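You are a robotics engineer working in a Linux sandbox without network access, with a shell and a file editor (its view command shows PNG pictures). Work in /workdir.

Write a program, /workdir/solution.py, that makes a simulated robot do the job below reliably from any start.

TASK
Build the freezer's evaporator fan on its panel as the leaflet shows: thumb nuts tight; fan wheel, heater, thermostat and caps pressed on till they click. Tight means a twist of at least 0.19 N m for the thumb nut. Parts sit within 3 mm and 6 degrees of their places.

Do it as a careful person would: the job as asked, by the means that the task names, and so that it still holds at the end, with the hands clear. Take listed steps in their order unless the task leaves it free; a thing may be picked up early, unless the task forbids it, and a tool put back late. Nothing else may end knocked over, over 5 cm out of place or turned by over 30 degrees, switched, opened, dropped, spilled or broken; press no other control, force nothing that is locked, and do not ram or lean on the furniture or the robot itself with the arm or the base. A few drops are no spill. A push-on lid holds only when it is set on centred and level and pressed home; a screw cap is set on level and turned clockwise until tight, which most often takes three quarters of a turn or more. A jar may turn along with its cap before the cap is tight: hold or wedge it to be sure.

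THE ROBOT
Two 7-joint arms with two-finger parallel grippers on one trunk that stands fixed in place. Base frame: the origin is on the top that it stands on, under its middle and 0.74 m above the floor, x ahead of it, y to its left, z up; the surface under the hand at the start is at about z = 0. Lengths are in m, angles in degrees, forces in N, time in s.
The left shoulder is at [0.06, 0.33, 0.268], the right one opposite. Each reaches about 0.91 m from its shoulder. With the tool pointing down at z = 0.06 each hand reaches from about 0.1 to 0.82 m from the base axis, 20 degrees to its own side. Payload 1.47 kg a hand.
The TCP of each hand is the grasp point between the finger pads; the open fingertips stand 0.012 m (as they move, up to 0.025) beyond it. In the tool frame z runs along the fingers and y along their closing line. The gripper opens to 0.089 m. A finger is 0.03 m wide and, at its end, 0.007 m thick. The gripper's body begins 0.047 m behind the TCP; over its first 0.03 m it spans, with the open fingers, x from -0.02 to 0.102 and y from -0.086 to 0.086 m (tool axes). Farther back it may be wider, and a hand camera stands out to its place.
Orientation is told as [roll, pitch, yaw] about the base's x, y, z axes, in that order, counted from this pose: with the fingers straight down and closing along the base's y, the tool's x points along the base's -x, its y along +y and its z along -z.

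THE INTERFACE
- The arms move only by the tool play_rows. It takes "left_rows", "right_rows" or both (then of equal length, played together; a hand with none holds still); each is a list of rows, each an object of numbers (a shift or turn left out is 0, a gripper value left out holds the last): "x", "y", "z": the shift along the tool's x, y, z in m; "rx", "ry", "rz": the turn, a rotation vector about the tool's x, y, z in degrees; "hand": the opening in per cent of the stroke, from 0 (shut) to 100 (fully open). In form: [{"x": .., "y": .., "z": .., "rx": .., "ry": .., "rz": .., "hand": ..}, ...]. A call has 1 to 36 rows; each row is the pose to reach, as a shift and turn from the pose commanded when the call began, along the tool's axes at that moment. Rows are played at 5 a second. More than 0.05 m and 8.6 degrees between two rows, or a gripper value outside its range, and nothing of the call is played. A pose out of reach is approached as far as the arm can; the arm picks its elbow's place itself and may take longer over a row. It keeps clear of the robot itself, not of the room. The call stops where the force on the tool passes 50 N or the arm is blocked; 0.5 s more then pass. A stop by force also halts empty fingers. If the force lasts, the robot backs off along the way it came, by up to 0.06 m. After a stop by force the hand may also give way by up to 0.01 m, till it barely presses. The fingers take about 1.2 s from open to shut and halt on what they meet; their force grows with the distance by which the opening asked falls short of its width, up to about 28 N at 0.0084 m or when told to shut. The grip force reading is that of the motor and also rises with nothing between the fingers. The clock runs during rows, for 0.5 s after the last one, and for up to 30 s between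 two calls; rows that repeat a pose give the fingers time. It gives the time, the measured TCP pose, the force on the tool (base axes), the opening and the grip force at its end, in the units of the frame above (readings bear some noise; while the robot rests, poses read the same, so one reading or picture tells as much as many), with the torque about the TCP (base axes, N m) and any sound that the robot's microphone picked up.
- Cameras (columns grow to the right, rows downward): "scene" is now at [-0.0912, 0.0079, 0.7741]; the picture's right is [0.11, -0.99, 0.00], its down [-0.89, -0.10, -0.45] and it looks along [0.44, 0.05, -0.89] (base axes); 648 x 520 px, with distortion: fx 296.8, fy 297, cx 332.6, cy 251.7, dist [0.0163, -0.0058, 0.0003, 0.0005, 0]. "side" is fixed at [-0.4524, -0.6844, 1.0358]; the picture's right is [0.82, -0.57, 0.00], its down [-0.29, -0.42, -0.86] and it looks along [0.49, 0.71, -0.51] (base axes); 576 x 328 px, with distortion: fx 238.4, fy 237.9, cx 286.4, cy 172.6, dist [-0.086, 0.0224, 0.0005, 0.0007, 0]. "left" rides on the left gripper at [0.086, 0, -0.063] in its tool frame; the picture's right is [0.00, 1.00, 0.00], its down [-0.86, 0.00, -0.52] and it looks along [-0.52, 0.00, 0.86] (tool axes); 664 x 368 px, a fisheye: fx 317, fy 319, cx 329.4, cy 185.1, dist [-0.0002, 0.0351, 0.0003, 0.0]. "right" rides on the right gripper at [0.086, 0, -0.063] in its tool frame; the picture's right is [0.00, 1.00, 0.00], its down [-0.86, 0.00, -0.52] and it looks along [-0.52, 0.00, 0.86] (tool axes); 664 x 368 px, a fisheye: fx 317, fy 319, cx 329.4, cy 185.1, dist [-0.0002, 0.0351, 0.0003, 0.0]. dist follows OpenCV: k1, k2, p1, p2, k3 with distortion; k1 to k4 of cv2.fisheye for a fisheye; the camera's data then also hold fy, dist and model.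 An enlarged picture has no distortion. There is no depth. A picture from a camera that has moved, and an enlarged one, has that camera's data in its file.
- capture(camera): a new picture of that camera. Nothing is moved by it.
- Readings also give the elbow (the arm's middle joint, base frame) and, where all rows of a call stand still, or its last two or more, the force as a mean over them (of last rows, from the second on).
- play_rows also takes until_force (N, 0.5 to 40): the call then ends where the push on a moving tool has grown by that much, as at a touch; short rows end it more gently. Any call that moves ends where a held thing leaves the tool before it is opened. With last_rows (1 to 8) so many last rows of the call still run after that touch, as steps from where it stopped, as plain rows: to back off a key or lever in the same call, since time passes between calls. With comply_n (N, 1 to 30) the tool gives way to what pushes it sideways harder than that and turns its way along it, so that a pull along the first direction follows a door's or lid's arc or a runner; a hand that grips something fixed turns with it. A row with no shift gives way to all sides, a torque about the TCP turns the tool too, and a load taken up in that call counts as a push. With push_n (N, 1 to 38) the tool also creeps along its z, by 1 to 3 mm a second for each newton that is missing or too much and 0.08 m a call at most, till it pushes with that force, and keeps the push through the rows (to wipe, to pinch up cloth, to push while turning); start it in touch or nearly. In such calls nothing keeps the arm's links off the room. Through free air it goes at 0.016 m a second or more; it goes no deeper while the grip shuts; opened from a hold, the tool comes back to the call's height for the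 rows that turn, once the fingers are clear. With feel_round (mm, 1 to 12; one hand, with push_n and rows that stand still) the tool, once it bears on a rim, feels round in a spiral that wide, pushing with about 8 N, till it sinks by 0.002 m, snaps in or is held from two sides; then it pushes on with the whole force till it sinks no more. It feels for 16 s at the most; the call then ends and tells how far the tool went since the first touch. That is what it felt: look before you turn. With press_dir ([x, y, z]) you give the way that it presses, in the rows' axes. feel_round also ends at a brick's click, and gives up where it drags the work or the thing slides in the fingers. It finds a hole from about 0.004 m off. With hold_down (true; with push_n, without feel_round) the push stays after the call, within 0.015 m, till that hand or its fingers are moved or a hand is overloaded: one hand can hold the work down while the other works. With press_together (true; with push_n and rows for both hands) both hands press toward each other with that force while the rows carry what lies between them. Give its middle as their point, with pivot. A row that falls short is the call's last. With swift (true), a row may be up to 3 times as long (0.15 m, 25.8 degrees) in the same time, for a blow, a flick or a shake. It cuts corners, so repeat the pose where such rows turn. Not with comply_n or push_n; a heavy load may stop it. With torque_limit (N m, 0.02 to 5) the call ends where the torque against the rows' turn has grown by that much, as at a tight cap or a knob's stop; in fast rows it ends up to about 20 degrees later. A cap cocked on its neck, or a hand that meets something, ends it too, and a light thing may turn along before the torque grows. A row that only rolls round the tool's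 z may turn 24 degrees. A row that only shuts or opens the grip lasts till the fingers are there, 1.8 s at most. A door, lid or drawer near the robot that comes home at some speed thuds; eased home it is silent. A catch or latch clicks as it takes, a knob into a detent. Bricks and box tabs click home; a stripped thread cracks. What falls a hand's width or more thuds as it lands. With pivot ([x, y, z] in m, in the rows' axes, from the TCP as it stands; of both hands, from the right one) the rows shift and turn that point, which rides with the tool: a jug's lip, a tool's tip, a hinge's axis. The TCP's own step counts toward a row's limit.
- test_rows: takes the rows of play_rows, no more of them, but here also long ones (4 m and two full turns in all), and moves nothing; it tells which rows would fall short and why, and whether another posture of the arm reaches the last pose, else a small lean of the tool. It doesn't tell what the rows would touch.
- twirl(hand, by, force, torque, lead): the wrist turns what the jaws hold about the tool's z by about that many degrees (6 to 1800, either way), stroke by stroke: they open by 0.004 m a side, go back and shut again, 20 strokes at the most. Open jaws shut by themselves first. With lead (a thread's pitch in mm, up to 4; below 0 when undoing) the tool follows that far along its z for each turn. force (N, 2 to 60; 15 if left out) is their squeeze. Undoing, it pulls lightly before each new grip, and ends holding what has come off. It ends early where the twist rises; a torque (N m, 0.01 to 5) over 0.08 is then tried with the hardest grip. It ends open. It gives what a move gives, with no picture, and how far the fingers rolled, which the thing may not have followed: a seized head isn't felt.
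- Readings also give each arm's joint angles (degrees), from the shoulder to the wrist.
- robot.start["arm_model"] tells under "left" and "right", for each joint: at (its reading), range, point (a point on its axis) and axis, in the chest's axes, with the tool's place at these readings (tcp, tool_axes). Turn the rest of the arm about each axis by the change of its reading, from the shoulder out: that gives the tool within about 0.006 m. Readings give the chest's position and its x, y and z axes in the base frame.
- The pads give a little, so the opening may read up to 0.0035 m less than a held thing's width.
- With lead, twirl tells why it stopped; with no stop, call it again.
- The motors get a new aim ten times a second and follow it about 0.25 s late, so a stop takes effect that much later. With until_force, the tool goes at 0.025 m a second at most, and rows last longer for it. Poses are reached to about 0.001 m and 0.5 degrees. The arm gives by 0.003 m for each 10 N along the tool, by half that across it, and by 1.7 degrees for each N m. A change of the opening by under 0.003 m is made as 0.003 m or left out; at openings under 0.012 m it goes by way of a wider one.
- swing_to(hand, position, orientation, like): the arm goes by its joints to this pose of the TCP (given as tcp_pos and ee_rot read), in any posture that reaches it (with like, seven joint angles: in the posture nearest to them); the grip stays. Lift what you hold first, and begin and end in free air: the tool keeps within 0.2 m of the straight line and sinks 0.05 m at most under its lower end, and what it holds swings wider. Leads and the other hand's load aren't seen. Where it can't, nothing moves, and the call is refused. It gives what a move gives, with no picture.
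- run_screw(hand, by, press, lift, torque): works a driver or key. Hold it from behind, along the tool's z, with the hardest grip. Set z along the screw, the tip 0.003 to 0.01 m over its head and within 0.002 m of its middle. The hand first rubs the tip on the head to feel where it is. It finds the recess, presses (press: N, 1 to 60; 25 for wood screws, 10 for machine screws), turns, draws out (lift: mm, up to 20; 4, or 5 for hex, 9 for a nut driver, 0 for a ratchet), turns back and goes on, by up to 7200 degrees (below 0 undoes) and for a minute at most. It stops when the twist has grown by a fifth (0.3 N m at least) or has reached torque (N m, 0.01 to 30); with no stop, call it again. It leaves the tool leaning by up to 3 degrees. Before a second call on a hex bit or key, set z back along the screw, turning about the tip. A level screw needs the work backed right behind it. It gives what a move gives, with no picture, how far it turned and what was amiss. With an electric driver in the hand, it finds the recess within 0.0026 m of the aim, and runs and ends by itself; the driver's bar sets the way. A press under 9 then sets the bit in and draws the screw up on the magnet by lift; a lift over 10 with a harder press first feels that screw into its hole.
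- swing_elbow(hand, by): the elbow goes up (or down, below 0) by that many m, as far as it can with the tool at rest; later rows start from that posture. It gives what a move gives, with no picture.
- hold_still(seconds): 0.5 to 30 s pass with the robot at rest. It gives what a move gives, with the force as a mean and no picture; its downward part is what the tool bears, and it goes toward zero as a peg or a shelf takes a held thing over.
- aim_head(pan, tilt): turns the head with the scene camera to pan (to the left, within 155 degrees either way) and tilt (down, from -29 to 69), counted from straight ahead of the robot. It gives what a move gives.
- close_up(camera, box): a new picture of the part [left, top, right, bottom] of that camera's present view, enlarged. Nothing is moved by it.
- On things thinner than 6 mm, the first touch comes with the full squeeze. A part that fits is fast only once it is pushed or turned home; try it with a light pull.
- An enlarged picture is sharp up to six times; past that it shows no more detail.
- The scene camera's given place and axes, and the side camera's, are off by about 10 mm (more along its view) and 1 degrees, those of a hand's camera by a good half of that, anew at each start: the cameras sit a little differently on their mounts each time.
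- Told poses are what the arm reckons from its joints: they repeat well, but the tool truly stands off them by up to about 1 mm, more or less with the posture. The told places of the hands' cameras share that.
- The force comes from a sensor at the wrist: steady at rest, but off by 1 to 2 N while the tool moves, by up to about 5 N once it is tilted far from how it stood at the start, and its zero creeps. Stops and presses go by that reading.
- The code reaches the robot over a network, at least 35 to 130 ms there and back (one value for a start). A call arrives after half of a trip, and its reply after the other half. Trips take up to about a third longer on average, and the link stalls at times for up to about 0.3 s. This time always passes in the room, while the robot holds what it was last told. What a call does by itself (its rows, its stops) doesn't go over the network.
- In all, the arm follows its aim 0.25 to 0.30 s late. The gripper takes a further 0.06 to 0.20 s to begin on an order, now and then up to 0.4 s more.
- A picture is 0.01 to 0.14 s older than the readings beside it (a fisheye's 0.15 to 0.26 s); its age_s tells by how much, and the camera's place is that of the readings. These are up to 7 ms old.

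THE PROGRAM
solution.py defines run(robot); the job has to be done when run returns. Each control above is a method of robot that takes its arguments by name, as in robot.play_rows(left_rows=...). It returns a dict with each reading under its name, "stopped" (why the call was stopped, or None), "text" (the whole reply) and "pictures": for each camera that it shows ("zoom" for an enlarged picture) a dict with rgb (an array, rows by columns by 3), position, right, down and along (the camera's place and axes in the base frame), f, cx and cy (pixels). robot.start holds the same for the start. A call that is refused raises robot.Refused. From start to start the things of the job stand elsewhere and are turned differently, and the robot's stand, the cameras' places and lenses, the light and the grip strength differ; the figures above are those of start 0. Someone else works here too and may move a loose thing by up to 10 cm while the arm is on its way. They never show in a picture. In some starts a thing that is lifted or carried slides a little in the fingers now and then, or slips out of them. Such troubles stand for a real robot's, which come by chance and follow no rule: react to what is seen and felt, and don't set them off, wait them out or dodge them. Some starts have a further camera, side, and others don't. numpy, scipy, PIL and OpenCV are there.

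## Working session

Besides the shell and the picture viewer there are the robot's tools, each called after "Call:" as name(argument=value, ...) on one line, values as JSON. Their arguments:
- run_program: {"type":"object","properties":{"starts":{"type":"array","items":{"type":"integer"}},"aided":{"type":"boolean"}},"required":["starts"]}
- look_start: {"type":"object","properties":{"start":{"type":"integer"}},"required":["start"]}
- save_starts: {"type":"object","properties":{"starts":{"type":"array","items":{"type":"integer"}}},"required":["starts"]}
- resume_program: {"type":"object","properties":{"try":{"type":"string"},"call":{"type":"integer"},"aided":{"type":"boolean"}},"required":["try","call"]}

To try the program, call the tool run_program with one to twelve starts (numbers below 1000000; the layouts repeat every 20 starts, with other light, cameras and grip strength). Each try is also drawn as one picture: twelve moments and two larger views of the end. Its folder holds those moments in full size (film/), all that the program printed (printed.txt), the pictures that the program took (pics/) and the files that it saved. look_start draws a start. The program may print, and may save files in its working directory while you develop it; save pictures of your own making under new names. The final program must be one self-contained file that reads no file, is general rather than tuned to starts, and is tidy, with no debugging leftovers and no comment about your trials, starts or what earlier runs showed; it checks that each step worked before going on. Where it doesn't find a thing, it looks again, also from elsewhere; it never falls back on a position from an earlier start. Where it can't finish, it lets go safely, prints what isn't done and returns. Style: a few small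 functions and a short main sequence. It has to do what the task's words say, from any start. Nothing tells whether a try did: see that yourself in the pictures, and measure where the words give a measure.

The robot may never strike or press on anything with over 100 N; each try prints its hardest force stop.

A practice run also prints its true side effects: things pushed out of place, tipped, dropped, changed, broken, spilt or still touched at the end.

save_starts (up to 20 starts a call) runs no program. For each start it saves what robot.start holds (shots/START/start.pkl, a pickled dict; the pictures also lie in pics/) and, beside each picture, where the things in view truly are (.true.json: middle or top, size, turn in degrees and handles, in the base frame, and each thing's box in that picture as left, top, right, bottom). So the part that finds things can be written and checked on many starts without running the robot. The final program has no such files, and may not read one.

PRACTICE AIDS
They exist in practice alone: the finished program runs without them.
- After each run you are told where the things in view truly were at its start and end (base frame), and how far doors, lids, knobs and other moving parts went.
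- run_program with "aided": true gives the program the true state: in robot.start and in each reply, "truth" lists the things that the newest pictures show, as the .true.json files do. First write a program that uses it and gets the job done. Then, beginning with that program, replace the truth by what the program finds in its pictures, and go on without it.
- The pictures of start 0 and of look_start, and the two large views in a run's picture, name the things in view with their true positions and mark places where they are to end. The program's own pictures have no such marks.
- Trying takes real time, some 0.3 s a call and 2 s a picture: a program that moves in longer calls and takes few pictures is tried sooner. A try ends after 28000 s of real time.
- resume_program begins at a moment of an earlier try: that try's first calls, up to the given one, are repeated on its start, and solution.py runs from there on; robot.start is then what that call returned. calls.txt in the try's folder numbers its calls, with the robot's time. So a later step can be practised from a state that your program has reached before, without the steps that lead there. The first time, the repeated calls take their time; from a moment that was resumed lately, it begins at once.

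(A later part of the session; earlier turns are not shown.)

Call:
run_program(starts=[96,97,98,99,100,101,102,103,104,105,106,107])

```text
start 96: the program ran to its end; ended at 1371 s after 742 calls; force stops 0; side effects: none; picture: runs/059_start96/film.png
truly, at the start (base frame, m): fan panel middle [0.314, 0.035, 0.073], turned -177.0 degrees; motor bush middle [0.334, 0.409, 0.011], turned -77.0 degrees; motor bush middle [0.346, 0.352, 0.011], turned -77.0 degrees; fan motor middle [0.398, 0.277, 0.053], turned -77.0 degrees; long spacer middle [0.392, 0.424, 0.032], turned -77.0 degrees; long spacer middle [0.404, 0.37, 0.032], turned -77.0 degrees; motor strap middle [0.252, 0.27, 0.009], turned -77.0 degrees; fan guard middle [0.426, -0.24, 0.012], turned -90.0 degrees; red grommet middle [0.415, -0.335, 0.01], turned 175.0 degrees; red grommet middle [0.357, -0.346, 0.01], turned 57.0 degrees; red grommet middle [0.299, -0.375, 0.01], turned 116.0 degrees; red grommet middle [0.25, -0.349, 0.01], turned 30.0 degrees; thumb nut middle [0.278, 0.393, 0.011], turned -77.0 degrees; thumb nut middle [0.223, 0.381, 0.011], turned -77.0 degrees; evaporator fan wheel middle [0.27, -0.214, 0.019], turned -90.0 degrees; push cap middle [0.299, 0.311, 0.014], turned -77.0 degrees
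truly, at the end (base frame, m): fan panel middle [0.314, 0.035, 0.073], turned -176.0 degrees; motor bush middle [0.369, 0.039, 0.061], turned 157.0 degrees; motor bush middle [0.369, 0.039, 0.019], turned -64.0 degrees; fan motor middle [0.371, 0.025, 0.063], turned -176.0 degrees; long spacer middle [0.322, 0.035, 0.04], turned -164.0 degrees; long spacer middle [0.415, 0.041, 0.04], turned -134.0 degrees; motor strap middle [0.369, 0.039, 0.073], turned -176.0 degrees; fan guard middle [0.369, 0.039, 0.136], turned -87.0 degrees; red grommet middle [0.429, 0.106, 0.122], turned 156.0 degrees; red grommet middle [0.309, -0.029, 0.122], turned -63.0 degrees; red grommet middle [0.437, -0.021, 0.122], turned 176.0 degrees; red grommet middle [0.301, 0.098, 0.122], turned -44.0 degrees; thumb nut middle [0.415, 0.041, 0.084], turned 154.0 degrees; thumb nut middle [0.323, 0.036, 0.084], turned -120.0 degrees; evaporator fan wheel middle [0.37, 0.039, 0.108], turned -86.0 degrees; push cap middle [0.437, -0.022, 0.142], turned -113.0 degrees
The fan is built.

start 97: the program ran to its end; ended at 1413 s after 757 calls; force stops 0; side effects: none; picture: runs/059_start97/film.png
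truly, at the start (base frame, m): fan panel middle [0.27, 0.07, 0.073], turned -152.0 degrees; motor bush middle [0.341, 0.488, 0.011], turned -89.0 degrees; motor bush middle [0.342, 0.43, 0.011], turned -89.0 degrees; fan motor middle [0.377, 0.346, 0.053], turned -89.0 degrees; long spacer middle [0.401, 0.491, 0.032], turned -89.0 degrees; long spacer middle [0.402, 0.436, 0.032], turned -89.0 degrees; motor strap middle [0.233, 0.368, 0.009], turned -89.0 degrees; fan guard middle [0.426, -0.19, 0.012], turned -90.0 degrees; red grommet middle [0.365, -0.301, 0.01], turned -1.0 degrees; red grommet middle [0.33, -0.246, 0.01], turned -76.0 degrees; red grommet middle [0.271, -0.248, 0.01], turned -90.0 degrees; red grommet middle [0.281, -0.278, 0.01], turned 87.0 degrees; thumb nut middle [0.283, 0.484, 0.011], turned -89.0 degrees; thumb nut middle [0.227, 0.483, 0.011], turned -89.0 degrees; evaporator fan wheel middle [0.27, -0.164, 0.019], turned -90.0 degrees; push cap middle [0.288, 0.399, 0.014], turned -89.0 degrees
truly, at the end (base frame, m): fan panel middle [0.27, 0.07, 0.073], turned -152.0 degrees; motor bush middle [0.319, 0.096, 0.061], turned -172.0 degrees; motor bush middle [0.319, 0.096, 0.019], turned -132.0 degrees; fan motor middle [0.326, 0.084, 0.063], turned -153.0 degrees; long spacer middle [0.278, 0.074, 0.04], turned -171.0 degrees; long spacer middle [0.359, 0.117, 0.04], turned -101.0 degrees; motor strap middle [0.319, 0.095, 0.073], turned -152.0 degrees; fan guard middle [0.319, 0.095, 0.136], turned -62.0 degrees; red grommet middle [0.291, 0.009, 0.122], turned -89.0 degrees; red grommet middle [0.346, 0.182, 0.122], turned -5.0 degrees; thumb nut middle [0.36, 0.117, 0.084], turned -165.0 degrees; thumb nut middle [0.278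, 0.074, 0.084], turned -80.0 degrees; evaporator fan wheel middle [0.319, 0.096, 0.108], turned -153.0 degrees; push cap middle [0.405, 0.068, 0.142], turned -91.0 degrees; push cap middle [0.346, 0.182, 0.142], turned -141.0 degrees; push cap middle [0.292, 0.009, 0.142], turned 78.0 degrees
The fan is built.

start 98: the program ran to its end; ended at 1607 s after 850 calls; force stops 0; side effects: none; picture: runs/059_start98/film.png
truly, at the start (base frame, m): fan panel middle [0.238, 0.031, 0.073], turned 152.0 degrees; motor bush middle [0.351, 0.425, 0.011], turned -96.0 degrees; motor bush middle [0.345, 0.367, 0.011], turned -96.0 degrees; fan motor middle [0.371, 0.279, 0.053], turned -96.0 degrees; long spacer middle [0.411, 0.421, 0.032], turned -96.0 degrees; long spacer middle [0.406, 0.366, 0.032], turned -96.0 degrees; motor strap middle [0.23, 0.318, 0.009], turned -96.0 degrees; fan guard middle [0.426, -0.24, 0.012], turned -90.0 degrees; red grommet middle [0.306, -0.313, 0.01], turned -134.0 degrees; red grommet middle [0.234, -0.318, 0.01], turned -23.0 degrees; red grommet middle [0.271, -0.298, 0.01], turned -90.0 degrees; red grommet middle [0.335, -0.35, 0.01], turned -128.0 degrees; thumb nut middle [0.293, 0.427, 0.011], turned -96.0 degrees; thumb nut middle [0.237, 0.433, 0.011], turned -96.0 degrees; evaporator fan wheel middle [0.27, -0.214, 0.019], turned -90.0 degrees; push cap middle [0.288, 0.342, 0.014], turned -96.0 degrees
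truly, at the end (base frame, m): fan panel middle [0.238, 0.03, 0.073], turned 152.0 degrees; motor bush middle [0.287, 0.006, 0.061], turned 125.0 degrees; motor bush middle [0.287, 0.005, 0.019], turned -145.0 degrees; fan motor middle [0.281, -0.007, 0.063], turned 152.0 degrees; long spacer middle [0.246, 0.026, 0.04], turned 145.0 degrees; long spacer middle [0.327, -0.017, 0.04], turned -165.0 degrees; motor strap middle [0.287, 0.004, 0.073], turned 152.0 degrees; fan guard middle [0.286, 0.005, 0.136], turned -28.0 degrees; red grommet middle [0.2, -0.021, 0.122], turned -35.0 degrees; red grommet middle [0.313, -0.082, 0.122], turned 12.0 degrees; thumb nut middle [0.327, -0.017, 0.084], turned 119.0 degrees; thumb nut middle [0.246, 0.026, 0.084], turned -22.0 degrees; evaporator fan wheel middle [0.287, 0.005, 0.108], turned -118.0 degrees; push cap middle [0.313, -0.082, 0.142], turned 36.0 degrees; push cap middle [0.373, 0.031, 0.142], turned 175.0 degrees; push cap middle [0.2, -0.022, 0.142], turned 16.0 degrees
grommet: the part slipped out of the fingers
grommet: the part is not on its seat
The fan is built.

start 99: the program ran to its end; ended at 1586 s after 855 calls; force stops 0; side effects: none; picture: runs/059_start99/film.png
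truly, at the start (base frame, m): fan panel middle [0.276, 0.163, 0.073], turned 169.0 degrees; motor bush middle [0.332, 0.557, 0.011], turned -85.0 degrees; motor bush middle [0.337, 0.499, 0.011], turned -85.0 degrees; fan motor middle [0.379, 0.418, 0.053], turned -85.0 degrees; long spacer middle [0.392, 0.564, 0.032], turned -85.0 degrees; long spacer middle [0.397, 0.51, 0.032], turned -85.0 degrees; motor strap middle [0.233, 0.43, 0.009], turned -85.0 degrees; fan guard middle [0.426, -0.14, 0.012], turned -90.0 degrees; red grommet middle [0.314, -0.232, 0.01], turned -27.0 degrees; red grommet middle [0.307, -0.272, 0.01], turned -16.0 degrees; red grommet middle [0.241, -0.197, 0.01], turned -5.0 degrees; red grommet middle [0.372, -0.029, 0.006], turned 93.0 degrees; thumb nut middle [0.275, 0.549, 0.011], turned -85.0 degrees; thumb nut middle [0.219, 0.545, 0.011], turned -85.0 degrees; evaporator fan wheel middle [0.27, -0.114, 0.019], turned -90.0 degrees; push cap middle [0.285, 0.465, 0.014], turned -85.0 degrees
truly, at the end (base frame, m): fan panel middle [0.276, 0.163, 0.073], turned 169.0 degrees; motor bush middle [0.33, 0.153, 0.061], turned -167.0 degrees; motor bush middle [0.33, 0.152, 0.019], turned -138.0 degrees; fan motor middle [0.327, 0.138, 0.063], turned 169.0 degrees; long spacer middle [0.285, 0.162, 0.04], turned 164.0 degrees; long spacer middle [0.374, 0.143, 0.04], turned 174.0 degrees; motor strap middle [0.33, 0.152, 0.073], turned 169.0 degrees; fan guard middle [0.33, 0.153, 0.136], turned -101.0 degrees; red grommet middle [0.279, 0.228, 0.122], turned 13.0 degrees; red grommet middle [0.38, 0.077, 0.122], turned 153.0 degrees; red grommet middle [0.255, 0.102, 0.122], turned -38.0 degrees; thumb nut middle [0.375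, 0.143, 0.084], turned 140.0 degrees; thumb nut middle [0.285, 0.161, 0.084], turned -172.0 degrees; evaporator fan wheel middle [0.33, 0.152, 0.108], turned -11.0 degrees; push cap middle [0.38, 0.077, 0.142], turned 173.0 degrees; push cap middle [0.405, 0.203, 0.142], turned -125.0 degrees
thermostat: the part is not where it was
thermostat: the arm can't get there
The fan is built.

start 100: the program ran to its end; ended at 1394 s after 658 calls; force stops 0; side effects: none; picture: runs/059_start100/film.png
truly, at the start (base frame, m): fan panel middle [0.262, 0.03, 0.073], turned 167.0 degrees; motor bush middle [0.341, 0.46, 0.011], turned -89.0 degrees; motor bush middle [0.343, 0.402, 0.011], turned -89.0 degrees; fan motor middle [0.379, 0.318, 0.053], turned -89.0 degrees; long spacer middle [0.401, 0.463, 0.032], turned -89.0 degrees; long spacer middle [0.403, 0.408, 0.032], turned -89.0 degrees; motor strap middle [0.234, 0.339, 0.009], turned -89.0 degrees; fan guard middle [0.426, -0.24, 0.012], turned -90.0 degrees; red grommet middle [0.41, -0.338, 0.01], turned 13.0 degrees; red grommet middle [0.311, -0.341, 0.01], turned -90.0 degrees; red grommet middle [0.238, -0.292, 0.01], turned 40.0 degrees; red grommet middle [0.249, -0.36, 0.01], turned 146.0 degrees; thumb nut middle [0.283, 0.455, 0.011], turned -89.0 degrees; thumb nut middle [0.227, 0.454, 0.011], turned -89.0 degrees; evaporator fan wheel middle [0.27, -0.214, 0.019], turned -90.0 degrees; push cap middle [0.288, 0.37, 0.014], turned -89.0 degrees
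truly, at the end (base frame, m): fan panel middle [0.262, 0.03, 0.073], turned 167.0 degrees; motor bush middle [0.316, 0.019, 0.061], turned -146.0 degrees; motor bush middle [0.316, 0.018, 0.019], turned -122.0 degrees; fan motor middle [0.313, 0.005, 0.063], turned 167.0 degrees; long spacer middle [0.271, 0.028, 0.04], turned 167.0 degrees; long spacer middle [0.361, 0.006, 0.04], turned -143.0 degrees; motor strap middle [0.316, 0.017, 0.073], turned 167.0 degrees; fan guard middle [0.426, -0.24, 0.012], turned -90.0 degrees; red grommet middle [0.393, 0.065, 0.122], turned 45.0 degrees; red grommet middle [0.363, -0.059, 0.122], turned -90.0 degrees; red grommet middle [0.269, 0.095, 0.122], turned -37.0 degrees; red grommet middle [0.503, -0.134, 0.007], turned 127.0 degrees; thumb nut middle [0.36, 0.007, 0.084], turned 105.0 degrees; thumb nut middle [0.271, 0.028, 0.084], turned -80.0 degrees; evaporator fan wheel middle [0.316, 0.018, 0.108], turned -103.0 degrees; push cap middle [0.288, 0.371, 0.014], turned -89.0 degrees
bush: the fingers missed the part
grommet: the part slipped out of the fingers
grommet: the part is not on its seat
Stopped: no grommet was found. Not put on: grommet, guard, cap, cap, cap, cap

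start 101: the program ran to its end; ended at 1396 s after 728 calls; force stops 0; side effects: none; picture: runs/059_start101/film.png
truly, at the start (base frame, m): fan panel middle [0.266, 0.055, 0.073], turned 13.0 degrees; motor bush middle [0.375, 0.446, 0.011], turned -90.0 degrees; motor bush middle [0.375, 0.388, 0.011], turned -90.0 degrees; fan motor middle [0.41, 0.303, 0.053], turned -90.0 degrees; long spacer middle [0.435, 0.449, 0.032], turned -90.0 degrees; long spacer middle [0.435, 0.394, 0.032], turned -90.0 degrees; motor strap middle [0.266, 0.327, 0.009], turned -90.0 degrees; fan guard middle [0.426, -0.24, 0.012], turned -90.0 degrees; red grommet middle [0.31, -0.384, 0.01], turned 134.0 degrees; red grommet middle [0.334, -0.336, 0.01], turned 144.0 degrees; red grommet middle [0.259, -0.298, 0.01], turned -132.0 degrees; red grommet middle [0.307, -0.3, 0.01], turned -101.0 degrees; thumb nut middle [0.317, 0.443, 0.011], turned -90.0 degrees; thumb nut middle [0.261, 0.442, 0.011], turned -90.0 degrees; evaporator fan wheel middle [0.27, -0.214, 0.019], turned -90.0 degrees; push cap middle [0.32, 0.358, 0.014], turned -90.0 degrees
truly, at the end (base frame, m): fan panel middle [0.266, 0.056, 0.073], turned 13.0 degrees; motor bush middle [0.212, 0.042, 0.061], turned 34.0 degrees; motor bush middle [0.212, 0.043, 0.019], turned 34.0 degrees; fan motor middle [0.209, 0.056, 0.063], turned 14.0 degrees; long spacer middle [0.257, 0.053, 0.04], turned 163.0 degrees; long spacer middle [0.167, 0.032, 0.04], turned 144.0 degrees; motor strap middle [0.212, 0.042, 0.073], turned 13.0 degrees; fan guard middle [0.212, 0.043, 0.136], turned 13.0 degrees; red grommet middle [0.26, 0.12, 0.122], turned -73.0 degrees; red grommet middle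 [0.29, -0.005, 0.122], turned -168.0 degrees; red grommet middle [0.135, 0.091, 0.122], turned 175.0 degrees; red grommet middle [0.165, -0.034, 0.122], turned 96.0 degrees; thumb nut middle [0.167, 0.032, 0.084], turned 32.0 degrees; thumb nut middle [0.257, 0.053, 0.084], turned 77.0 degrees; evaporator fan wheel middle [0.212, 0.043, 0.108], turned 14.0 degrees; push cap middle [0.135, 0.09, 0.142], turned -106.0 degrees
The fan is built.

start 102: the program ran to its end; ended at 1454 s after 753 calls; force stops 0; side effects: none; picture: runs/059_start102/film.png
truly, at the start (base frame, m): fan panel middle [0.232, 0.028, 0.073], turned -170.0 degrees; motor bush middle [0.363, 0.401, 0.011], turned -101.0 degrees; motor bush middle [0.352, 0.344, 0.011], turned -101.0 degrees; fan motor middle [0.37, 0.255, 0.053], turned -101.0 degrees; long spacer middle [0.423, 0.392, 0.032], turned -101.0 degrees; long spacer middle [0.412, 0.338, 0.032], turned -101.0 degrees; motor strap middle [0.233, 0.306, 0.009], turned -101.0 degrees; fan guard middle [0.426, -0.24, 0.012], turned -90.0 degrees; red grommet middle [0.294, -0.334, 0.01], turned -153.0 degrees; red grommet middle [0.319, -0.397, 0.01], turned -119.0 degrees; red grommet middle [0.374, -0.338, 0.01], turned -23.0 degrees; red grommet middle [0.279, -0.389, 0.01], turned -7.0 degrees; thumb nut middle [0.306, 0.409, 0.011], turned -101.0 degrees; thumb nut middle [0.251, 0.42, 0.011], turned -101.0 degrees; evaporator fan wheel middle [0.27, -0.214, 0.019], turned -90.0 degrees; push cap middle [0.293, 0.325, 0.014], turned -101.0 degrees
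truly, at the end (base frame, m): fan panel middle [0.232, 0.028, 0.073], turned -170.0 degrees; motor bush middle [0.286, 0.038, 0.061], turned 169.0 degrees; motor bush middle [0.286, 0.038, 0.019], turned -112.0 degrees; fan motor middle [0.289, 0.025, 0.063], turned -170.0 degrees; long spacer middle [0.241, 0.03, 0.04], turned 180.0 degrees; long spacer middle [0.331, 0.046, 0.04], turned -121.0 degrees; motor strap middle [0.287, 0.038, 0.073], turned -170.0 degrees; fan guard middle [0.287, 0.038, 0.136], turned -80.0 degrees; red grommet middle [0.338, 0.113, 0.122], turned -63.0 degrees; red grommet middle [0.235, -0.037, 0.122], turned -42.0 degrees; red grommet middle [0.361, -0.013, 0.122], turned 53.0 degrees; red grommet middle [0.212, 0.09, 0.122], turned -162.0 degrees; thumb nut middle [0.331, 0.046, 0.084], turned 171.0 degrees; thumb nut middle [0.241, 0.03, 0.084], turned 83.0 degrees; evaporator fan wheel middle [0.286, 0.038, 0.108], turned -79.0 degrees; push cap middle [0.361, -0.014, 0.142], turned -120.0 degrees
The fan is built.

start 103: the program ran to its end; ended at 1589 s after 651 calls; force stops 0; side effects: none; picture: runs/059_start103/film.png
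truly, at the start (base frame, m): fan panel middle [0.294, 0.031, 0.073], turned -87.0 degrees; motor bush middle [0.312, 0.434, 0.011], turned -81.0 degrees; motor bush middle [0.321, 0.377, 0.011], turned -81.0 degrees; fan motor middle [0.367, 0.298, 0.053], turned -81.0 degrees; long spacer middle [0.371, 0.445, 0.032], turned -81.0 degrees; long spacer middle [0.379, 0.391, 0.032], turned -81.0 degrees; motor strap middle [0.221, 0.301, 0.009], turned -81.0 degrees; fan guard middle [0.376, -0.24, 0.012], turned -90.0 degrees; red grommet middle [0.251, -0.379, 0.01], turned -62.0 degrees; red grommet middle [0.238, -0.332, 0.01], turned -115.0 degrees; red grommet middle [0.221, -0.298, 0.01], turned -90.0 degrees; red grommet middle [0.184, -0.296, 0.01], turned 157.0 degrees; thumb nut middle [0.255, 0.422, 0.011], turned -81.0 degrees; thumb nut middle [0.2, 0.414, 0.011], turned -81.0 degrees; evaporator fan wheel middle [0.22, -0.214, 0.019], turned -90.0 degrees; push cap middle [0.271, 0.339, 0.014], turned -81.0 degrees
truly, at the end (base frame, m): fan panel middle [0.294, 0.032, 0.073], turned -87.0 degrees; motor bush middle [0.291, 0.087, 0.061], turned 112.0 degrees; motor bush middle [0.291, 0.087, 0.019], turned -29.0 degrees; fan motor middle [0.305, 0.087, 0.063], turned -86.0 degrees; long spacer middle [0.294, 0.04, 0.04], turned -138.0 degrees; long spacer middle [0.288, 0.132, 0.04], turned -108.0 degrees; motor strap middle [0.291, 0.086, 0.073], turned 93.0 degrees; fan guard middle [0.376, -0.24, 0.012], turned -90.0 degrees; red grommet middle [0.251, -0.379, 0.01], turned -62.0 degrees; red grommet middle [0.238, -0.332, 0.01], turned -115.0 degrees; red grommet middle [0.221, -0.298, 0.01], turned -90.0 degrees; red grommet middle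 [0.184, -0.296, 0.01], turned 157.0 degrees; thumb nut middle [0.294, 0.041, 0.084], turned 66.0 degrees; thumb nut middle [0.288, 0.132, 0.084], turned 118.0 degrees; evaporator fan wheel middle [0.416, 0.049, 0.015], turned 11.0 degrees; push cap middle [0.27, 0.339, 0.014], turned -81.0 degrees
fan wheel: the part slipped out of the fingers
fan wheel: the fingers missed the part
fan wheel: the fingers missed the part
fan wheel: the fingers missed the part
fan wheel: the fingers missed the part
fan wheel: the fingers missed the part
fan wheel: the fingers missed the part
fan wheel: the fingers missed the part
fan wheel: the fingers missed the part
fan wheel: the fingers missed the part
fan wheel: the fingers missed the part
fan wheel: the fingers missed the part
fan wheel: the fingers missed the part
fan wheel: the fingers missed the part
fan wheel: the fingers missed the part
fan wheel: the fingers missed the part
fan wheel: the fingers missed the part
fan wheel: the fingers missed the part
fan wheel: the fingers missed the part
fan wheel: the fingers missed the part
fan wheel: the fingers missed the part
fan wheel: the fingers missed the part
fan wheel: the fingers missed the part
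fan wheel: the fingers missed the part
Stopped: the fan wheel could not be put on. Not put on: fan wheel, thermostat, heater, grommet, grommet, grommet, grommet, guard, cap, cap, cap, cap

start 104: the program ran to its end; ended at 1610 s after 852 calls; force stops 0; side effects: none; picture: runs/059_start104/film.png
truly, at the start (base frame, m): fan panel middle [0.384, 0.032, 0.073], turned -78.0 degrees; motor bush middle [0.324, 0.437, 0.011], turned -90.0 degrees; motor bush middle [0.325, 0.379, 0.011], turned -90.0 degrees; fan motor middle [0.359, 0.294, 0.053], turned -90.0 degrees; long spacer middle [0.384, 0.439, 0.032], turned -90.0 degrees; long spacer middle [0.385, 0.384, 0.032], turned -90.0 degrees; motor strap middle [0.215, 0.318, 0.009], turned -90.0 degrees; fan guard middle [0.426, -0.24, 0.012], turned -90.0 degrees; red grommet middle [0.308, -0.38, 0.01], turned 131.0 degrees; red grommet middle [0.396, -0.347, 0.01], turned 144.0 degrees; red grommet middle [0.238, -0.317, 0.01], turned 81.0 degrees; red grommet middle [0.271, -0.341, 0.01], turned -90.0 degrees; thumb nut middle [0.266, 0.433, 0.011], turned -90.0 degrees; thumb nut middle [0.21, 0.433, 0.011], turned -90.0 degrees; evaporator fan wheel middle [0.27, -0.214, 0.019], turned -90.0 degrees; push cap middle [0.27, 0.348, 0.014], turned -90.0 degrees
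truly, at the end (base frame, m): fan panel middle [0.384, 0.032, 0.073], turned -78.0 degrees; motor bush middle [0.373, 0.087, 0.061], turned 81.0 degrees; motor bush middle [0.373, 0.086, 0.019], turned 161.0 degrees; fan motor middle [0.387, 0.089, 0.063], turned -79.0 degrees; long spacer middle [0.382, 0.041, 0.04], turned -139.0 degrees; long spacer middle [0.364, 0.131, 0.04], turned -88.0 degrees; motor strap middle [0.373, 0.086, 0.073], turned 102.0 degrees; fan guard middle [0.373, 0.086, 0.136], turned 102.0 degrees; red grommet middle [0.423, 0.162, 0.122], turned -76.0 degrees; red grommet middle [0.297, 0.135, 0.122], turned -75.0 degrees; red grommet middle [0.323, 0.01, 0.122], turned 55.0 degrees; red grommet middle [0.449, 0.037, 0.122], turned 53.0 degrees; thumb nut middle [0.364, 0.131, 0.084], turned -153.0 degrees; thumb nut middle [0.382, 0.041, 0.084], turned 35.0 degrees; evaporator fan wheel middle [0.373, 0.086, 0.108], turned -79.0 degrees; push cap middle [0.423, 0.162, 0.142], turned 164.0 degrees
grommet: the part slipped out of the fingers
grommet: the part is not on its seat
guard: the part slipped out of the fingers
guard: the part is not on its seat
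The fan is built.

start 105: the program ran to its end; ended at 1422 s after 768 calls; force stops 0; side effects: none; picture: runs/059_start105/film.png
truly, at the start (base frame, m): fan panel middle [0.356, 0.07, 0.073], turned -176.0 degrees; motor bush middle [0.343, 0.432, 0.011], turned -84.0 degrees; motor bush middle [0.349, 0.374, 0.011], turned -84.0 degrees; fan motor middle [0.391, 0.293, 0.053], turned -84.0 degrees; long spacer middle [0.403, 0.44, 0.032], turned -84.0 degrees; long spacer middle [0.408, 0.385, 0.032], turned -84.0 degrees; motor strap middle [0.245, 0.304, 0.009], turned -84.0 degrees; fan guard middle [0.426, -0.24, 0.012], turned -90.0 degrees; red grommet middle [0.277, -0.288, 0.01], turned 59.0 degrees; red grommet middle [0.237, -0.339, 0.01], turned 177.0 degrees; red grommet middle [0.368, -0.345, 0.01], turned 121.0 degrees; red grommet middle [0.271, -0.341, 0.01], turned -90.0 degrees; thumb nut middle [0.286, 0.423, 0.011], turned -84.0 degrees; thumb nut middle [0.23, 0.418, 0.011], turned -84.0 degrees; evaporator fan wheel middle [0.27, -0.214, 0.019], turned -90.0 degrees; push cap middle [0.297, 0.339, 0.014], turned -84.0 degrees
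truly, at the end (base frame, m): fan panel middle [0.356, 0.07, 0.073], turned -176.0 degrees; motor bush middle [0.412, 0.074, 0.061], turned 170.0 degrees; motor bush middle [0.412, 0.074, 0.019], turned -99.0 degrees; fan motor middle [0.413, 0.061, 0.063], turned -176.0 degrees; long spacer middle [0.366, 0.07, 0.04], turned -171.0 degrees; long spacer middle [0.457, 0.076, 0.04], turned -180.0 degrees; motor strap middle [0.412, 0.073, 0.073], turned -176.0 degrees; fan guard middle [0.412, 0.074, 0.136], turned -86.0 degrees; red grommet middle [0.471, 0.142, 0.122], turned -109.0 degrees; red grommet middle [0.352, 0.006, 0.122], turned 139.0 degrees; red grommet middle [0.344, 0.133, 0.122], turned -180.0 degrees; red grommet middle [0.48, 0.014, 0.122], turned 44.0 degrees; thumb nut middle [0.457, 0.077, 0.084], turned 121.0 degrees; thumb nut middle [0.365, 0.07, 0.084], turned 70.0 degrees; evaporator fan wheel middle [0.412, 0.075, 0.108], turned -86.0 degrees; push cap middle [0.343, 0.133, 0.142], turned -119.0 degrees
The fan is built.

start 106: the program ran to its end; ended at 1412 s after 713 calls; force stops 0; side effects: none; picture: runs/059_start106/film.png
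truly, at the start (base frame, m): fan panel middle [0.326, 0.041, 0.073], turned 153.0 degrees; motor bush middle [0.384, 0.437, 0.011], turned -98.0 degrees; motor bush middle [0.376, 0.38, 0.011], turned -98.0 degrees; fan motor middle [0.397, 0.291, 0.053], turned -98.0 degrees; long spacer middle [0.444, 0.431, 0.032], turned -98.0 degrees; long spacer middle [0.436, 0.376, 0.032], turned -98.0 degrees; motor strap middle [0.258, 0.337, 0.009], turned -98.0 degrees; fan guard middle [0.424, -0.224, 0.012], turned -90.0 degrees; red grommet middle [0.347, -0.321, 0.01], turned 125.0 degrees; red grommet middle [0.314, -0.359, 0.01], turned -103.0 degrees; red grommet middle [0.326, -0.273, 0.01], turned -76.0 degrees; red grommet middle [0.398, -0.326, 0.01], turned 19.0 degrees; thumb nut middle [0.327, 0.443, 0.011], turned -98.0 degrees; thumb nut middle [0.271, 0.451, 0.011], turned -98.0 degrees; evaporator fan wheel middle [0.268, -0.197, 0.019], turned -90.0 degrees; push cap middle [0.317, 0.359, 0.014], turned -98.0 degrees
truly, at the end (base frame, m): fan panel middle [0.326, 0.041, 0.073], turned 153.0 degrees; motor bush middle [0.376, 0.017, 0.061], turned 134.0 degrees; motor bush middle [0.376, 0.016, 0.019], turned 174.0 degrees; fan motor middle [0.37, 0.004, 0.063], turned 153.0 degrees; long spacer middle [0.334, 0.037, 0.04], turned 144.0 degrees; long spacer middle [0.416, -0.006, 0.04], turned 165.0 degrees; motor strap middle [0.376, 0.015, 0.073], turned -27.0 degrees; fan guard middle [0.375, 0.016, 0.136], turned -117.0 degrees; red grommet middle [0.29, -0.011, 0.122], turned 110.0 degrees; thumb nut middle [0.416, -0.005, 0.084], turned 88.0 degrees; thumb nut middle [0.334, 0.037, 0.084], turned -138.0 degrees; evaporator fan wheel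 middle [0.376, 0.016, 0.108], turned -117.0 degrees; push cap middle [0.403, -0.071, 0.142], turned -135.0 degrees; push cap middle [0.461, 0.043, 0.142], turned -125.0 degrees; push cap middle [0.289, -0.012, 0.142], turned -167.0 degrees; push cap middle [0.348, 0.102, 0.142], turned 173.0 degrees
strap: the part is not where it was
The fan is built.

start 107: the program ran to its end; ended at 1398 s after 775 calls; force stops 0; side effects: none; picture: runs/059_start107/film.png
truly, at the start (base frame, m): fan panel middle [0.337, 0.034, 0.073], turned -169.0 degrees; motor bush middle [0.322, 0.446, 0.011], turned -83.0 degrees; motor bush middle [0.329, 0.388, 0.011], turned -83.0 degrees; fan motor middle [0.373, 0.308, 0.053], turned -83.0 degrees; long spacer middle [0.381, 0.455, 0.032], turned -83.0 degrees; long spacer middle [0.388, 0.4, 0.032], turned -83.0 degrees; motor strap middle [0.227, 0.315, 0.009], turned -83.0 degrees; fan guard middle [0.426, -0.24, 0.012], turned -90.0 degrees; red grommet middle [0.402, -0.336, 0.01], turned -91.0 degrees; red grommet middle [0.407, -0.139, 0.006], turned 94.0 degrees; red grommet middle [0.278, -0.397, 0.01], turned 128.0 degrees; red grommet middle [0.261, -0.305, 0.01], turned 8.0 degrees; thumb nut middle [0.265, 0.435, 0.011], turned -83.0 degrees; thumb nut middle [0.209, 0.429, 0.011], turned -83.0 degrees; evaporator fan wheel middle [0.27, -0.214, 0.019], turned -90.0 degrees; push cap middle [0.278, 0.351, 0.014], turned -83.0 degrees
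truly, at the end (base frame, m): fan panel middle [0.337, 0.034, 0.073], turned -169.0 degrees; motor bush middle [0.392, 0.045, 0.061], turned 178.0 degrees; motor bush middle [0.392, 0.045, 0.019], turned -91.0 degrees; fan motor middle [0.395, 0.031, 0.063], turned -169.0 degrees; long spacer middle [0.346, 0.036, 0.04], turned -162.0 degrees; long spacer middle [0.436, 0.054, 0.04], turned -171.0 degrees; motor strap middle [0.392, 0.044, 0.073], turned -169.0 degrees; fan guard middle [0.392, 0.045, 0.136], turned -79.0 degrees; red grommet middle [0.442, 0.12, 0.122], turned -90.0 degrees; red grommet middle [0.341, -0.031, 0.122], turned -37.0 degrees; red grommet middle [0.467, -0.006, 0.122], turned 109.0 degrees; thumb nut middle [0.436, 0.053, 0.084], turned 158.0 degrees; thumb nut middle [0.346, 0.036, 0.084], turned -37.0 degrees; evaporator fan wheel middle [0.392, 0.045, 0.108], turned -79.0 degrees; push cap middle [0.316, 0.095, 0.142], turned 97.0 degrees; push cap middle [0.442, 0.12, 0.142], turned -152.0 degrees
The fan is built.
```

```bash
cd /workdir; cat src/f_work.py | sed -n 195,500p; cat src/g_main.py
```

```text
        raise Setback("the fingers missed the part")


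def lift_clear(hand, bench, thing, unladen):
    """Lifts a gripped thing out of its place, unless it is caught or takes something else along."""
    part, start = hand.part, hand.aim
    stages = [raised(start, 20) if part is thing.part else backed(start, 40)]
    if part.large and part.name in bench.upset and not bench.in_tray(thing.pose):
        aside = pose(way_out(bench, thing)) @ start
        stages = [aside, hand.overhead(aside)]
    for stage in stages:
        caught = "force" in (hand.move(stage, 4, until_force=9) or "")
        if caught or not part.large and hand.load > unladen + 1.7:
            hand.move(hand.aim if part.large else start, 4, until_force=4)
            hand.release()
            raise Setback("the part is held fast")


def take(hand, bench, thing):
    """Picks a loose thing up."""
    grip = choose_grip(hand, bench, thing)
    approach(hand, bench, thing, grip)
    entrance, unladen = hand.aim, hand.load
    try:
        seize(hand, bench, thing, grip)
        lift_clear(hand, bench, thing, unladen)
    except Setback:
        hand.move(backed(hand.aim, max(10, entrance[2, 3] - hand.aim[2, 3])), 10)
        raise
    withdraw(hand)


def withdraw(hand):
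    for forward in (0, 8, 16):
        if hand.aim[2, 3] < hand.overhead(hand.aim)[2, 3] - 5:
            hand.move(upright(forward) @ hand.overhead(hand.aim))


def let_go(hand):
    hand.release()
    hand.move(backed(hand.aim, 25), 10)


def free_spots(hand, bench):
    """The roomiest places in the tray on this hand's side, each with a dislike."""
    def dislike(spot):
        room = min(a - abs(spot[0]), b - abs(spot[1]), np.hypot(*(outlines[:, :2] - spot).T).min())
        return max(40 - room, 0) ** 2 / 4 + 0.1 * abs(hand.reach(tray @ upright(*spot)) - 330)

    a, b, tray = bench.trays.get(hand.side > 0, (100, 100, level(bench.taken[-1].pose)))
    outlines = np.vstack([moved(inverse(tray) @ T, shape.edges(ABOVE, 5)[0]) for shape, T in bench.solids() + bench.holders()])
    spots = sorted(((x, y) for x in np.linspace(-a, a, 15) for y in np.linspace(-b, b, 15)), key=dislike)
    return [(tray @ upright(*spot, TRAY), dislike(spot)) for spot in spots[:6]]


def leave(hand, bench, place):
    """Lets go of a part that has been set down at this place, and sees how it lies."""
    let_go(hand)
    withdraw(hand)
    hover(hand, *place[:2, 3])
    survey(hand, bench)


def turn_over(hand, bench, origin):
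    """Lays a guard that hangs by an eye in its tray, the right way up: the tool leans till the far eye trails, and goes down in an arc."""
    middle = raised(bench.trays.get(origin[1, 3] > 0, [level(origin)])[-1], TRAY)
    arc = [pose((220 * np.sin(a) - 120, 0, max(181 * np.cos(a) + 9, 20)), (0, 55, 0)) @ upright(z=17) @ DOWN
           for a in np.radians((10, 22, 35, 50, 65, 90))]
    headings = [middle @ upright(yaw=turn) for turn in range(0, 360, 20)]
    heading = headings[arrive(hand, [(T @ arc[-1], 22, 0) for T in headings], obstacles(bench))]
    for goal in arc:
        hand.move(heading @ goal, 10, until_force=8)
    leave(hand, bench, middle)


def put_down(hand, bench, quarter_turn=False, dislike=lambda T: 0):
    """Sets the held part down, feeling for the floor: a large one where it came from, a small one where there is room."""
    part, goals = hand.part, []
    origin = next(thing.pose for thing in bench.taken if thing.part.name == part.name)
    if part is BY_AN_EYE:
        return turn_over(hand, bench, origin)
    outline = np.vstack([moved(hand.held, part.shape.edges(ABOVE, 3)[0]), skin(part.width)])
    leaning = pose(turn=(0, 60 if quarter_turn else part.lean, 0)) @ DOWN
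    for place, cramp in [(origin, 0)] if part.large and hand.reach(origin) < 600 else free_spots(hand, bench):
        for turn in range(0, 360, part.period if part.large else 20):
            tool = upright(yaw=yaw_of(place @ upright(yaw=turn) @ inverse(hand.held) @ DOWN)) @ leaning
            tool = pose(place[:3, 3] - (tool @ hand.held)[:3, 3]) @ tool
            tool = tool if part.large else raised(tool, TRAY - moved(tool, outline)[:, 2].min())
            folded = max(340 - hand.reach(tool @ WRIST), 0) / 3
            goals.append((tool, part.width + RELEASE, cramp + folded + dislike(tool @ hand.held)))
    goal = goals[arrive(hand, goals, obstacles(bench))][0]
    hand.move(raised(goal, 45 if part.large else 25))
    hand.move(raised(goal, -8), 2, until_force=4)
    leave(hand, bench, goal @ hand.held)


def set_aside(hand, bench, thing):
    """Puts a thing that was just taken where there is room; a toppled one gets a quarter turn if it is held for that."""
    bench.failed = []
    if hand.part is thing.part and thing.part.lean:
        put_down(hand, bench, quarter_turn=True)
    else:
        put_down(hand, bench, dislike=lambda T: easiest(bench, Thing(thing.part, T))[0] if thing.part.period else 0)


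def make_room(hand, bench, thing):
    """Moves small things aside that keep the fingers from this one."""
    for _ in range(3):
        best = easiest(bench, thing)[1]
        hindering = [other for other in bench.loose if other is not thing and not other.part.large
                     and crowding(best, thing.part.width + OPENING, [(other.part.shape, other.pose)]) > 150]
        if not hindering:
            return
        take(hand, bench, hindering[0])
        set_aside(hand, bench, hindering[0])


# ---------------------------------------------------------------- putting it on

NUDGES = [(0, 0), (0, 0)] + [(r * np.cos(a), r * np.sin(a)) for r in (0.9, 1.7) for a in np.radians((0, 180, 60, 240, 120, 300))]


def measure_panel(hand, bench, rough=0):
    view, held = hand.look(), [(hand.part.shape, hand.pose @ hand.held)] if hand.part else []
    found = fit_panel(view, bench, bench.panel, rough, held, 25)
    if found is None:
        found = search_panel(view, bench, bench.panel[:2, 3], 130, held)
    if found is None:
        raise Setback("the panel is not where it was")
    bench.panel = found


def height(hand, bench):
    """The held part's height in the panel's frame."""
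    return (inverse(bench.panel) @ hand.pose @ hand.held)[2, 3]


def over_seat(hand, bench, seat, z):
    """The tool's pose that has the held part at this height over a seat."""
    return bench.panel @ raised(seat, z - seat[2, 3]) @ inverse(hand.held)


def hidden_share(part, T, eye, solids):
    """How much of a part's outline can't be seen from eye."""
    points = part.shape.edges(moved(inverse(T), eye), part.size / 6)[0]
    points = moved(T, points[~part.shape.hides(points, moved(inverse(T), eye), -0.2)])
    return np.any([shape.hides(moved(inverse(place), points), moved(inverse(place), eye), 1.5) for shape, place in solids], axis=0).mean()


def arrive_over_seat(hand, bench, step):
    """Brings the hand over a seat, turned so that it has room and sight; returns the seat, turned as the part would be."""
    def blindness(goal):
        T = raised(goal, max(step.entry, step.shaft) - step.seat[2, 3] + 2)
        facing_away = 1 + unit(moved(bench.panel, (20, 0, 0)) - goal[:3, 3]) @ goal[:3, 0]
        return 4 * facing_away + 80 * hidden_share(step.part, T @ hand.held, (T @ hand.mount)[:3, 3], solids)

    solids = obstacles(bench)
    seats = [step.seat @ upright(yaw=turn) for turn in range(0, 360, step.part.period or 10)]
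    goals = [over_seat(hand, bench, seat, seat[2, 3]) for seat in seats]
    return seats[arrive(hand, [(T, step.part.width + RELEASE, blindness(T)) for T in goals], solids)]


def line_up(hand, bench, step, seat):
    """Brings the held part just over its seat."""
    top = max(step.entry, step.shaft)
    for rough, z, pace, guard in ((1.5, top + 28, 40, {}), (0, top + 5, 8, {"until_force": 6})):
        measure_held(hand, bench)
        measure_panel(hand, bench, rough)
        if hand.move(over_seat(hand, bench, seat, z), pace, **guard):
            raise Setback("something is in the way")
    if step.shaft:
        hand.move(over_seat(hand, bench, seat, step.entry + 4), 3, until_force=5)
    if step.hold == "ring":
        hand.open(0)


def push_home(hand):
    """Pushes harder and harder till the part clicks."""
    for force in (12, 20, 28, 36):
        if not hand.clicked:
            hand.lift(-6 - 0.4 * force, 0.8, until_force=force)
    return hand.clicked


def wriggle(hand, bench, low):
    """Turns a nut to and fro under a light push till it has sunk over the stud's tip."""
    for turn in (-25, 25, -25, 25):
        if height(hand, bench) > low:
            hand.move(hand.pose @ hand.held @ upright(yaw=turn) @ inverse(hand.held), push_n=8)
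    return height(hand, bench) < low


def slide_on(hand, bench, step, seat):
    """Lowers the held part onto its seat, trying round about it where the part is blocked."""
    low = seat[2, 3]
    for nudge in NUDGES:
        measure_held(hand, bench)
        measure_panel(hand, bench)
        aim = upright(*nudge) @ seat
        for z, pace in ((step.entry + 1.5, 1), (max(step.entry - 4, low - 1), 0.8), (low + 3, 2.5), (low - 1.5, 0.8)):
            if z < height(hand, bench) and hand.move(over_seat(hand, bench, aim, z), pace, until_force=6):
                break
        if step.hold == "click" and push_home(hand):
            return
        if step.hold == "thread" and wriggle(hand, bench, low + 7):
            return
        if step.part.rubber and step.hold != "ring":
            measure_held(hand, bench)
        if step.hold in ("nothing", "ring") and height(hand, bench) < low + 2:
            return
        hand.move(over_seat(hand, bench, aim, step.entry + 4), 4)
    raise Setback("the part does not go on")


def put_on(hand, bench, step):
    """Puts the held part on and lets it go; returns its seat."""
    seat = arrive_over_seat(hand, bench, step)
    line_up(hand, bench, step, seat)
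    slide_on(hand, bench, step, seat)
    let_go(hand)
    return seat


# ---------------------------------------------------------------- seeing that it sits right

def measure_seated(hand, bench, step, seat):
    """The part's pose against its seat, or None if it isn't seen there."""
    measure_panel(hand, bench)
    T, part = bench.panel @ seat, step.part
    view = look_at(hand, part, raised(T, 3), 14)
    found = fit_part([view], part, [raised(T, z) for z in (0, 3, 6)], (1, 1, 2, 0.3, 0.3), 1.5, bench.solids())
    if found.share < 0.8:
        leans = [(0, 0), (12, 0), (-12, 0), (0, 12), (0, -12)][:1 if part.large else 5]
        starts = [raised(T, z) @ pose(turn=(*lean, 0)) for z in np.arange(0, step.entry - seat[2, 3] + 4, 3) for lean in leans]
        wider = fit_part([view], part, starts, (2, 2, 2, 4, 4), 2.5, bench.solids())
        found = wider if wider.share > found.share + 0.06 else found
    if found.share > 0.5 and found.count > 70:
        return inverse(T) @ found.pose


def sits_right(off, leeway=1.0):
    return off is not None and np.hypot(*off[:2, 3]) < 4 and -3 < off[2, 3] < 2.2 * leeway and tilt_of(off) < 4 * leeway


def fingertips_at(hand, bench, seat, z, gap):
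    """The tool's pose, turned as it is now, with the fingertips this far over a seat."""
    turn = yaw_of(inverse(bench.panel @ seat) @ hand.pose @ DOWN)
    return bench.panel @ seat @ upright(z=z + finger_length(gap), yaw=turn) @ DOWN


def tighten(hand, bench, step, seat):
    """Runs a nut down its stud till it has stood the twist twice in a row; returns its pose against its seat."""
    tight = 0
    for _ in range(12):
        off = measure_seated(hand, bench, step, seat)
        if off is None or np.hypot(*off[:2, 3]) > 4 or off[2, 3] < -3 or tight >= 2 and sits_right(off):
            return off
        hand.move(fingertips_at(hand, bench, seat, off[2, 3] + NUT.tips, NUT.width), 3, until_force=6)
        stopped = hand.work("twirl", hand=hand.name, by=720, force=15, torque=0.28, lead=1.5)
        tight = tight + 1 if "torque" in (stopped or "") else 0
    raise Trouble("a thumb nut does not get tight")


def press_down(hand, bench, step, seat, off):
    """Presses a part home with the fingertips."""
    top = step.part.patch[1]
    hand.open(8)
    hand.move(fingertips_at(hand, bench, seat, top + 6 + (6 if off is None else off[2, 3]), 8), 4, until_force=6)
    hand.move(fingertips_at(hand, bench, seat, top - 5, 8), 1.5, until_force=14)
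    if step.hold == "click":
        push_home(hand)
    hand.move(fingertips_at(hand, bench, seat, top + 18, 8), 6)
    hand.open(step.part.width + RELEASE)


def finish(hand, bench, step, seat):
    """Sees that a part which was let go is fast and sits right."""
    off = (tighten if step.hold == "thread" else measure_seated)(hand, bench, step, seat)
    if step.part.rubber and not sits_right(off, 0.6) or step.hold == "click" and off is not None and not hand.clicked:
        press_down(hand, bench, step, seat, off)
        off = measure_seated(hand, bench, step, seat)
    if off is None:
        raise Setback("the part is not on its seat")
    if not sits_right(off) or step.hold == "click" and not hand.clicked:
        bench.loose.append(Thing(step.part, bench.panel @ seat @ off, urgent=True))
        raise Setback("the part sits askew")
    withdraw(hand)
    bench.done.append(step)


def visit(hand, bench, step):
    """Brings the empty hand where it would be after it had put a part on; returns the seat."""
    hand.held = inverse(grips(step.part)[0].pose)
    hand.open(step.part.width + OPENING)
    seat = arrive_over_seat(hand, bench, step)
    measure_panel(hand, bench, 1.5)
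    if hand.move(over_seat(hand, bench, seat, seat[2, 3] + 25), 5, until_force=5):
        hand.lift(10)
    return seat


# ---------------------------------------------------------------- the job

def park(hand):
    if not hand.parked:
        withdraw(hand)
        hand.parked = hover(hand, 240, 520 * hand.side, 300)


def call_up(hands, hand):
    """Gets the other arm out of this one's way."""
    park(next(other for other in hands if other is not hand))
    return hand


def get_ready(hands, bench):
    left, right = hands
    find_panel(call_up(hands, right), bench)
    for hand in (right, left):
        calibrate(call_up(hands, hand), bench)
        x, y, yaw = next(place for place in LOOKOUTS if place[1] * hand.side > 0)
        hover(hand, x, y, CARRY, yaw)
        survey(hand, bench)


def locate(hands, bench, part):
    """The loose part of this kind that is easiest to get at; looks round till one is known."""
    def rank(thing):
        return not thing.urgent, 30 * len(bench.failures(thing)) + easiest(bench, thing)[0]

    for _ in range(2):
        for x, y, yaw in sorted(LOOKOUTS, key=lambda place: hands[place[1] < 100].parked):
            if not bench.known(part) and hover(call_up(hands, hands[y < 100]), x, y, CARRY, yaw):
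                survey(hands[y < 100], bench)
        if bench.known(part):
            return min(bench.known(part), key=rank)
        bench.upset.add(part.name)
    raise Trouble(f"no {part.name} was found")


def clear(hand, bench):
    """Gets the hand up and empty."""
    for _ in range(3):
        try:
            withdraw(hand)
            return hand.part and put_down(hand, bench)
        except Setback:
            pass


def attempt(hand, bench, step, thing):
    """One go at a step: with a loose thing or, without one, at a part that may be on its seat already."""
    try:
        if not thing:
            return finish(hand, bench, step, visit(hand, bench, step))
        make_room(hand, bench, thing)
        take(hand, bench, thing)
        if hand.part is step.part:
            finish(hand, bench, step, put_on(hand, bench, step))
        else:
            set_aside(hand, bench, thing)
    except Setback as setback:
        print(f"{step.part.name}: {setback}")
        bench.upset.add(step.part.name)
        bench.failed += [replace(thing)] if thing else []
        clear(hand, bench)
        lost_over_seat = thing and apart(hand.pose, hand.overhead(bench.panel @ step.seat)) < 60   # the seat is visited first
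        if step.part in bench.missing() and not lost_over_seat:
            survey(hand, bench)


def do_step(hands, bench, step):
    done, taken = len(bench.done), len(bench.taken)
    for go in range(1, 25):
        thing, seat = locate(hands, bench, step.part), bench.panel @ step.seat
        nearer, farther = sorted(hands, key=lambda hand: max(hand.reach(thing.pose), hand.reach(seat) * (thing.part is step.part)))
        hand = call_up(hands, farther if thing.refusals % 2 or go % 4 == 0 and not thing.refusals else nearer)
        attempt(hand, bench, step, thing)
        if hand.part:
            break
        if len(bench.done) == done and len(bench.taken) > taken and step.part in bench.missing():
            attempt(call_up(hands, min(hands, key=lambda hand: hand.reach(seat))), bench, step, None)
        if len(bench.done) > done:
            return
    raise Trouble(f"the {step.part.name} could not be put on")


def run(robot):
    hands, bench = [Hand(robot, "left"), Hand(robot, "right")], Bench()
    try:
        get_ready(hands, bench)
        for step in STEPS:
            do_step(hands, bench, step)
        print("The fan is built.")
    except (Trouble, robot.Refused) as trouble:
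        print(f"Stopped: {trouble}. Not put on:", ", ".join(step.part.name for step in STEPS[len(bench.done):]))
    for hand in hands:
        clear(hand, bench)
        park(hand)
```

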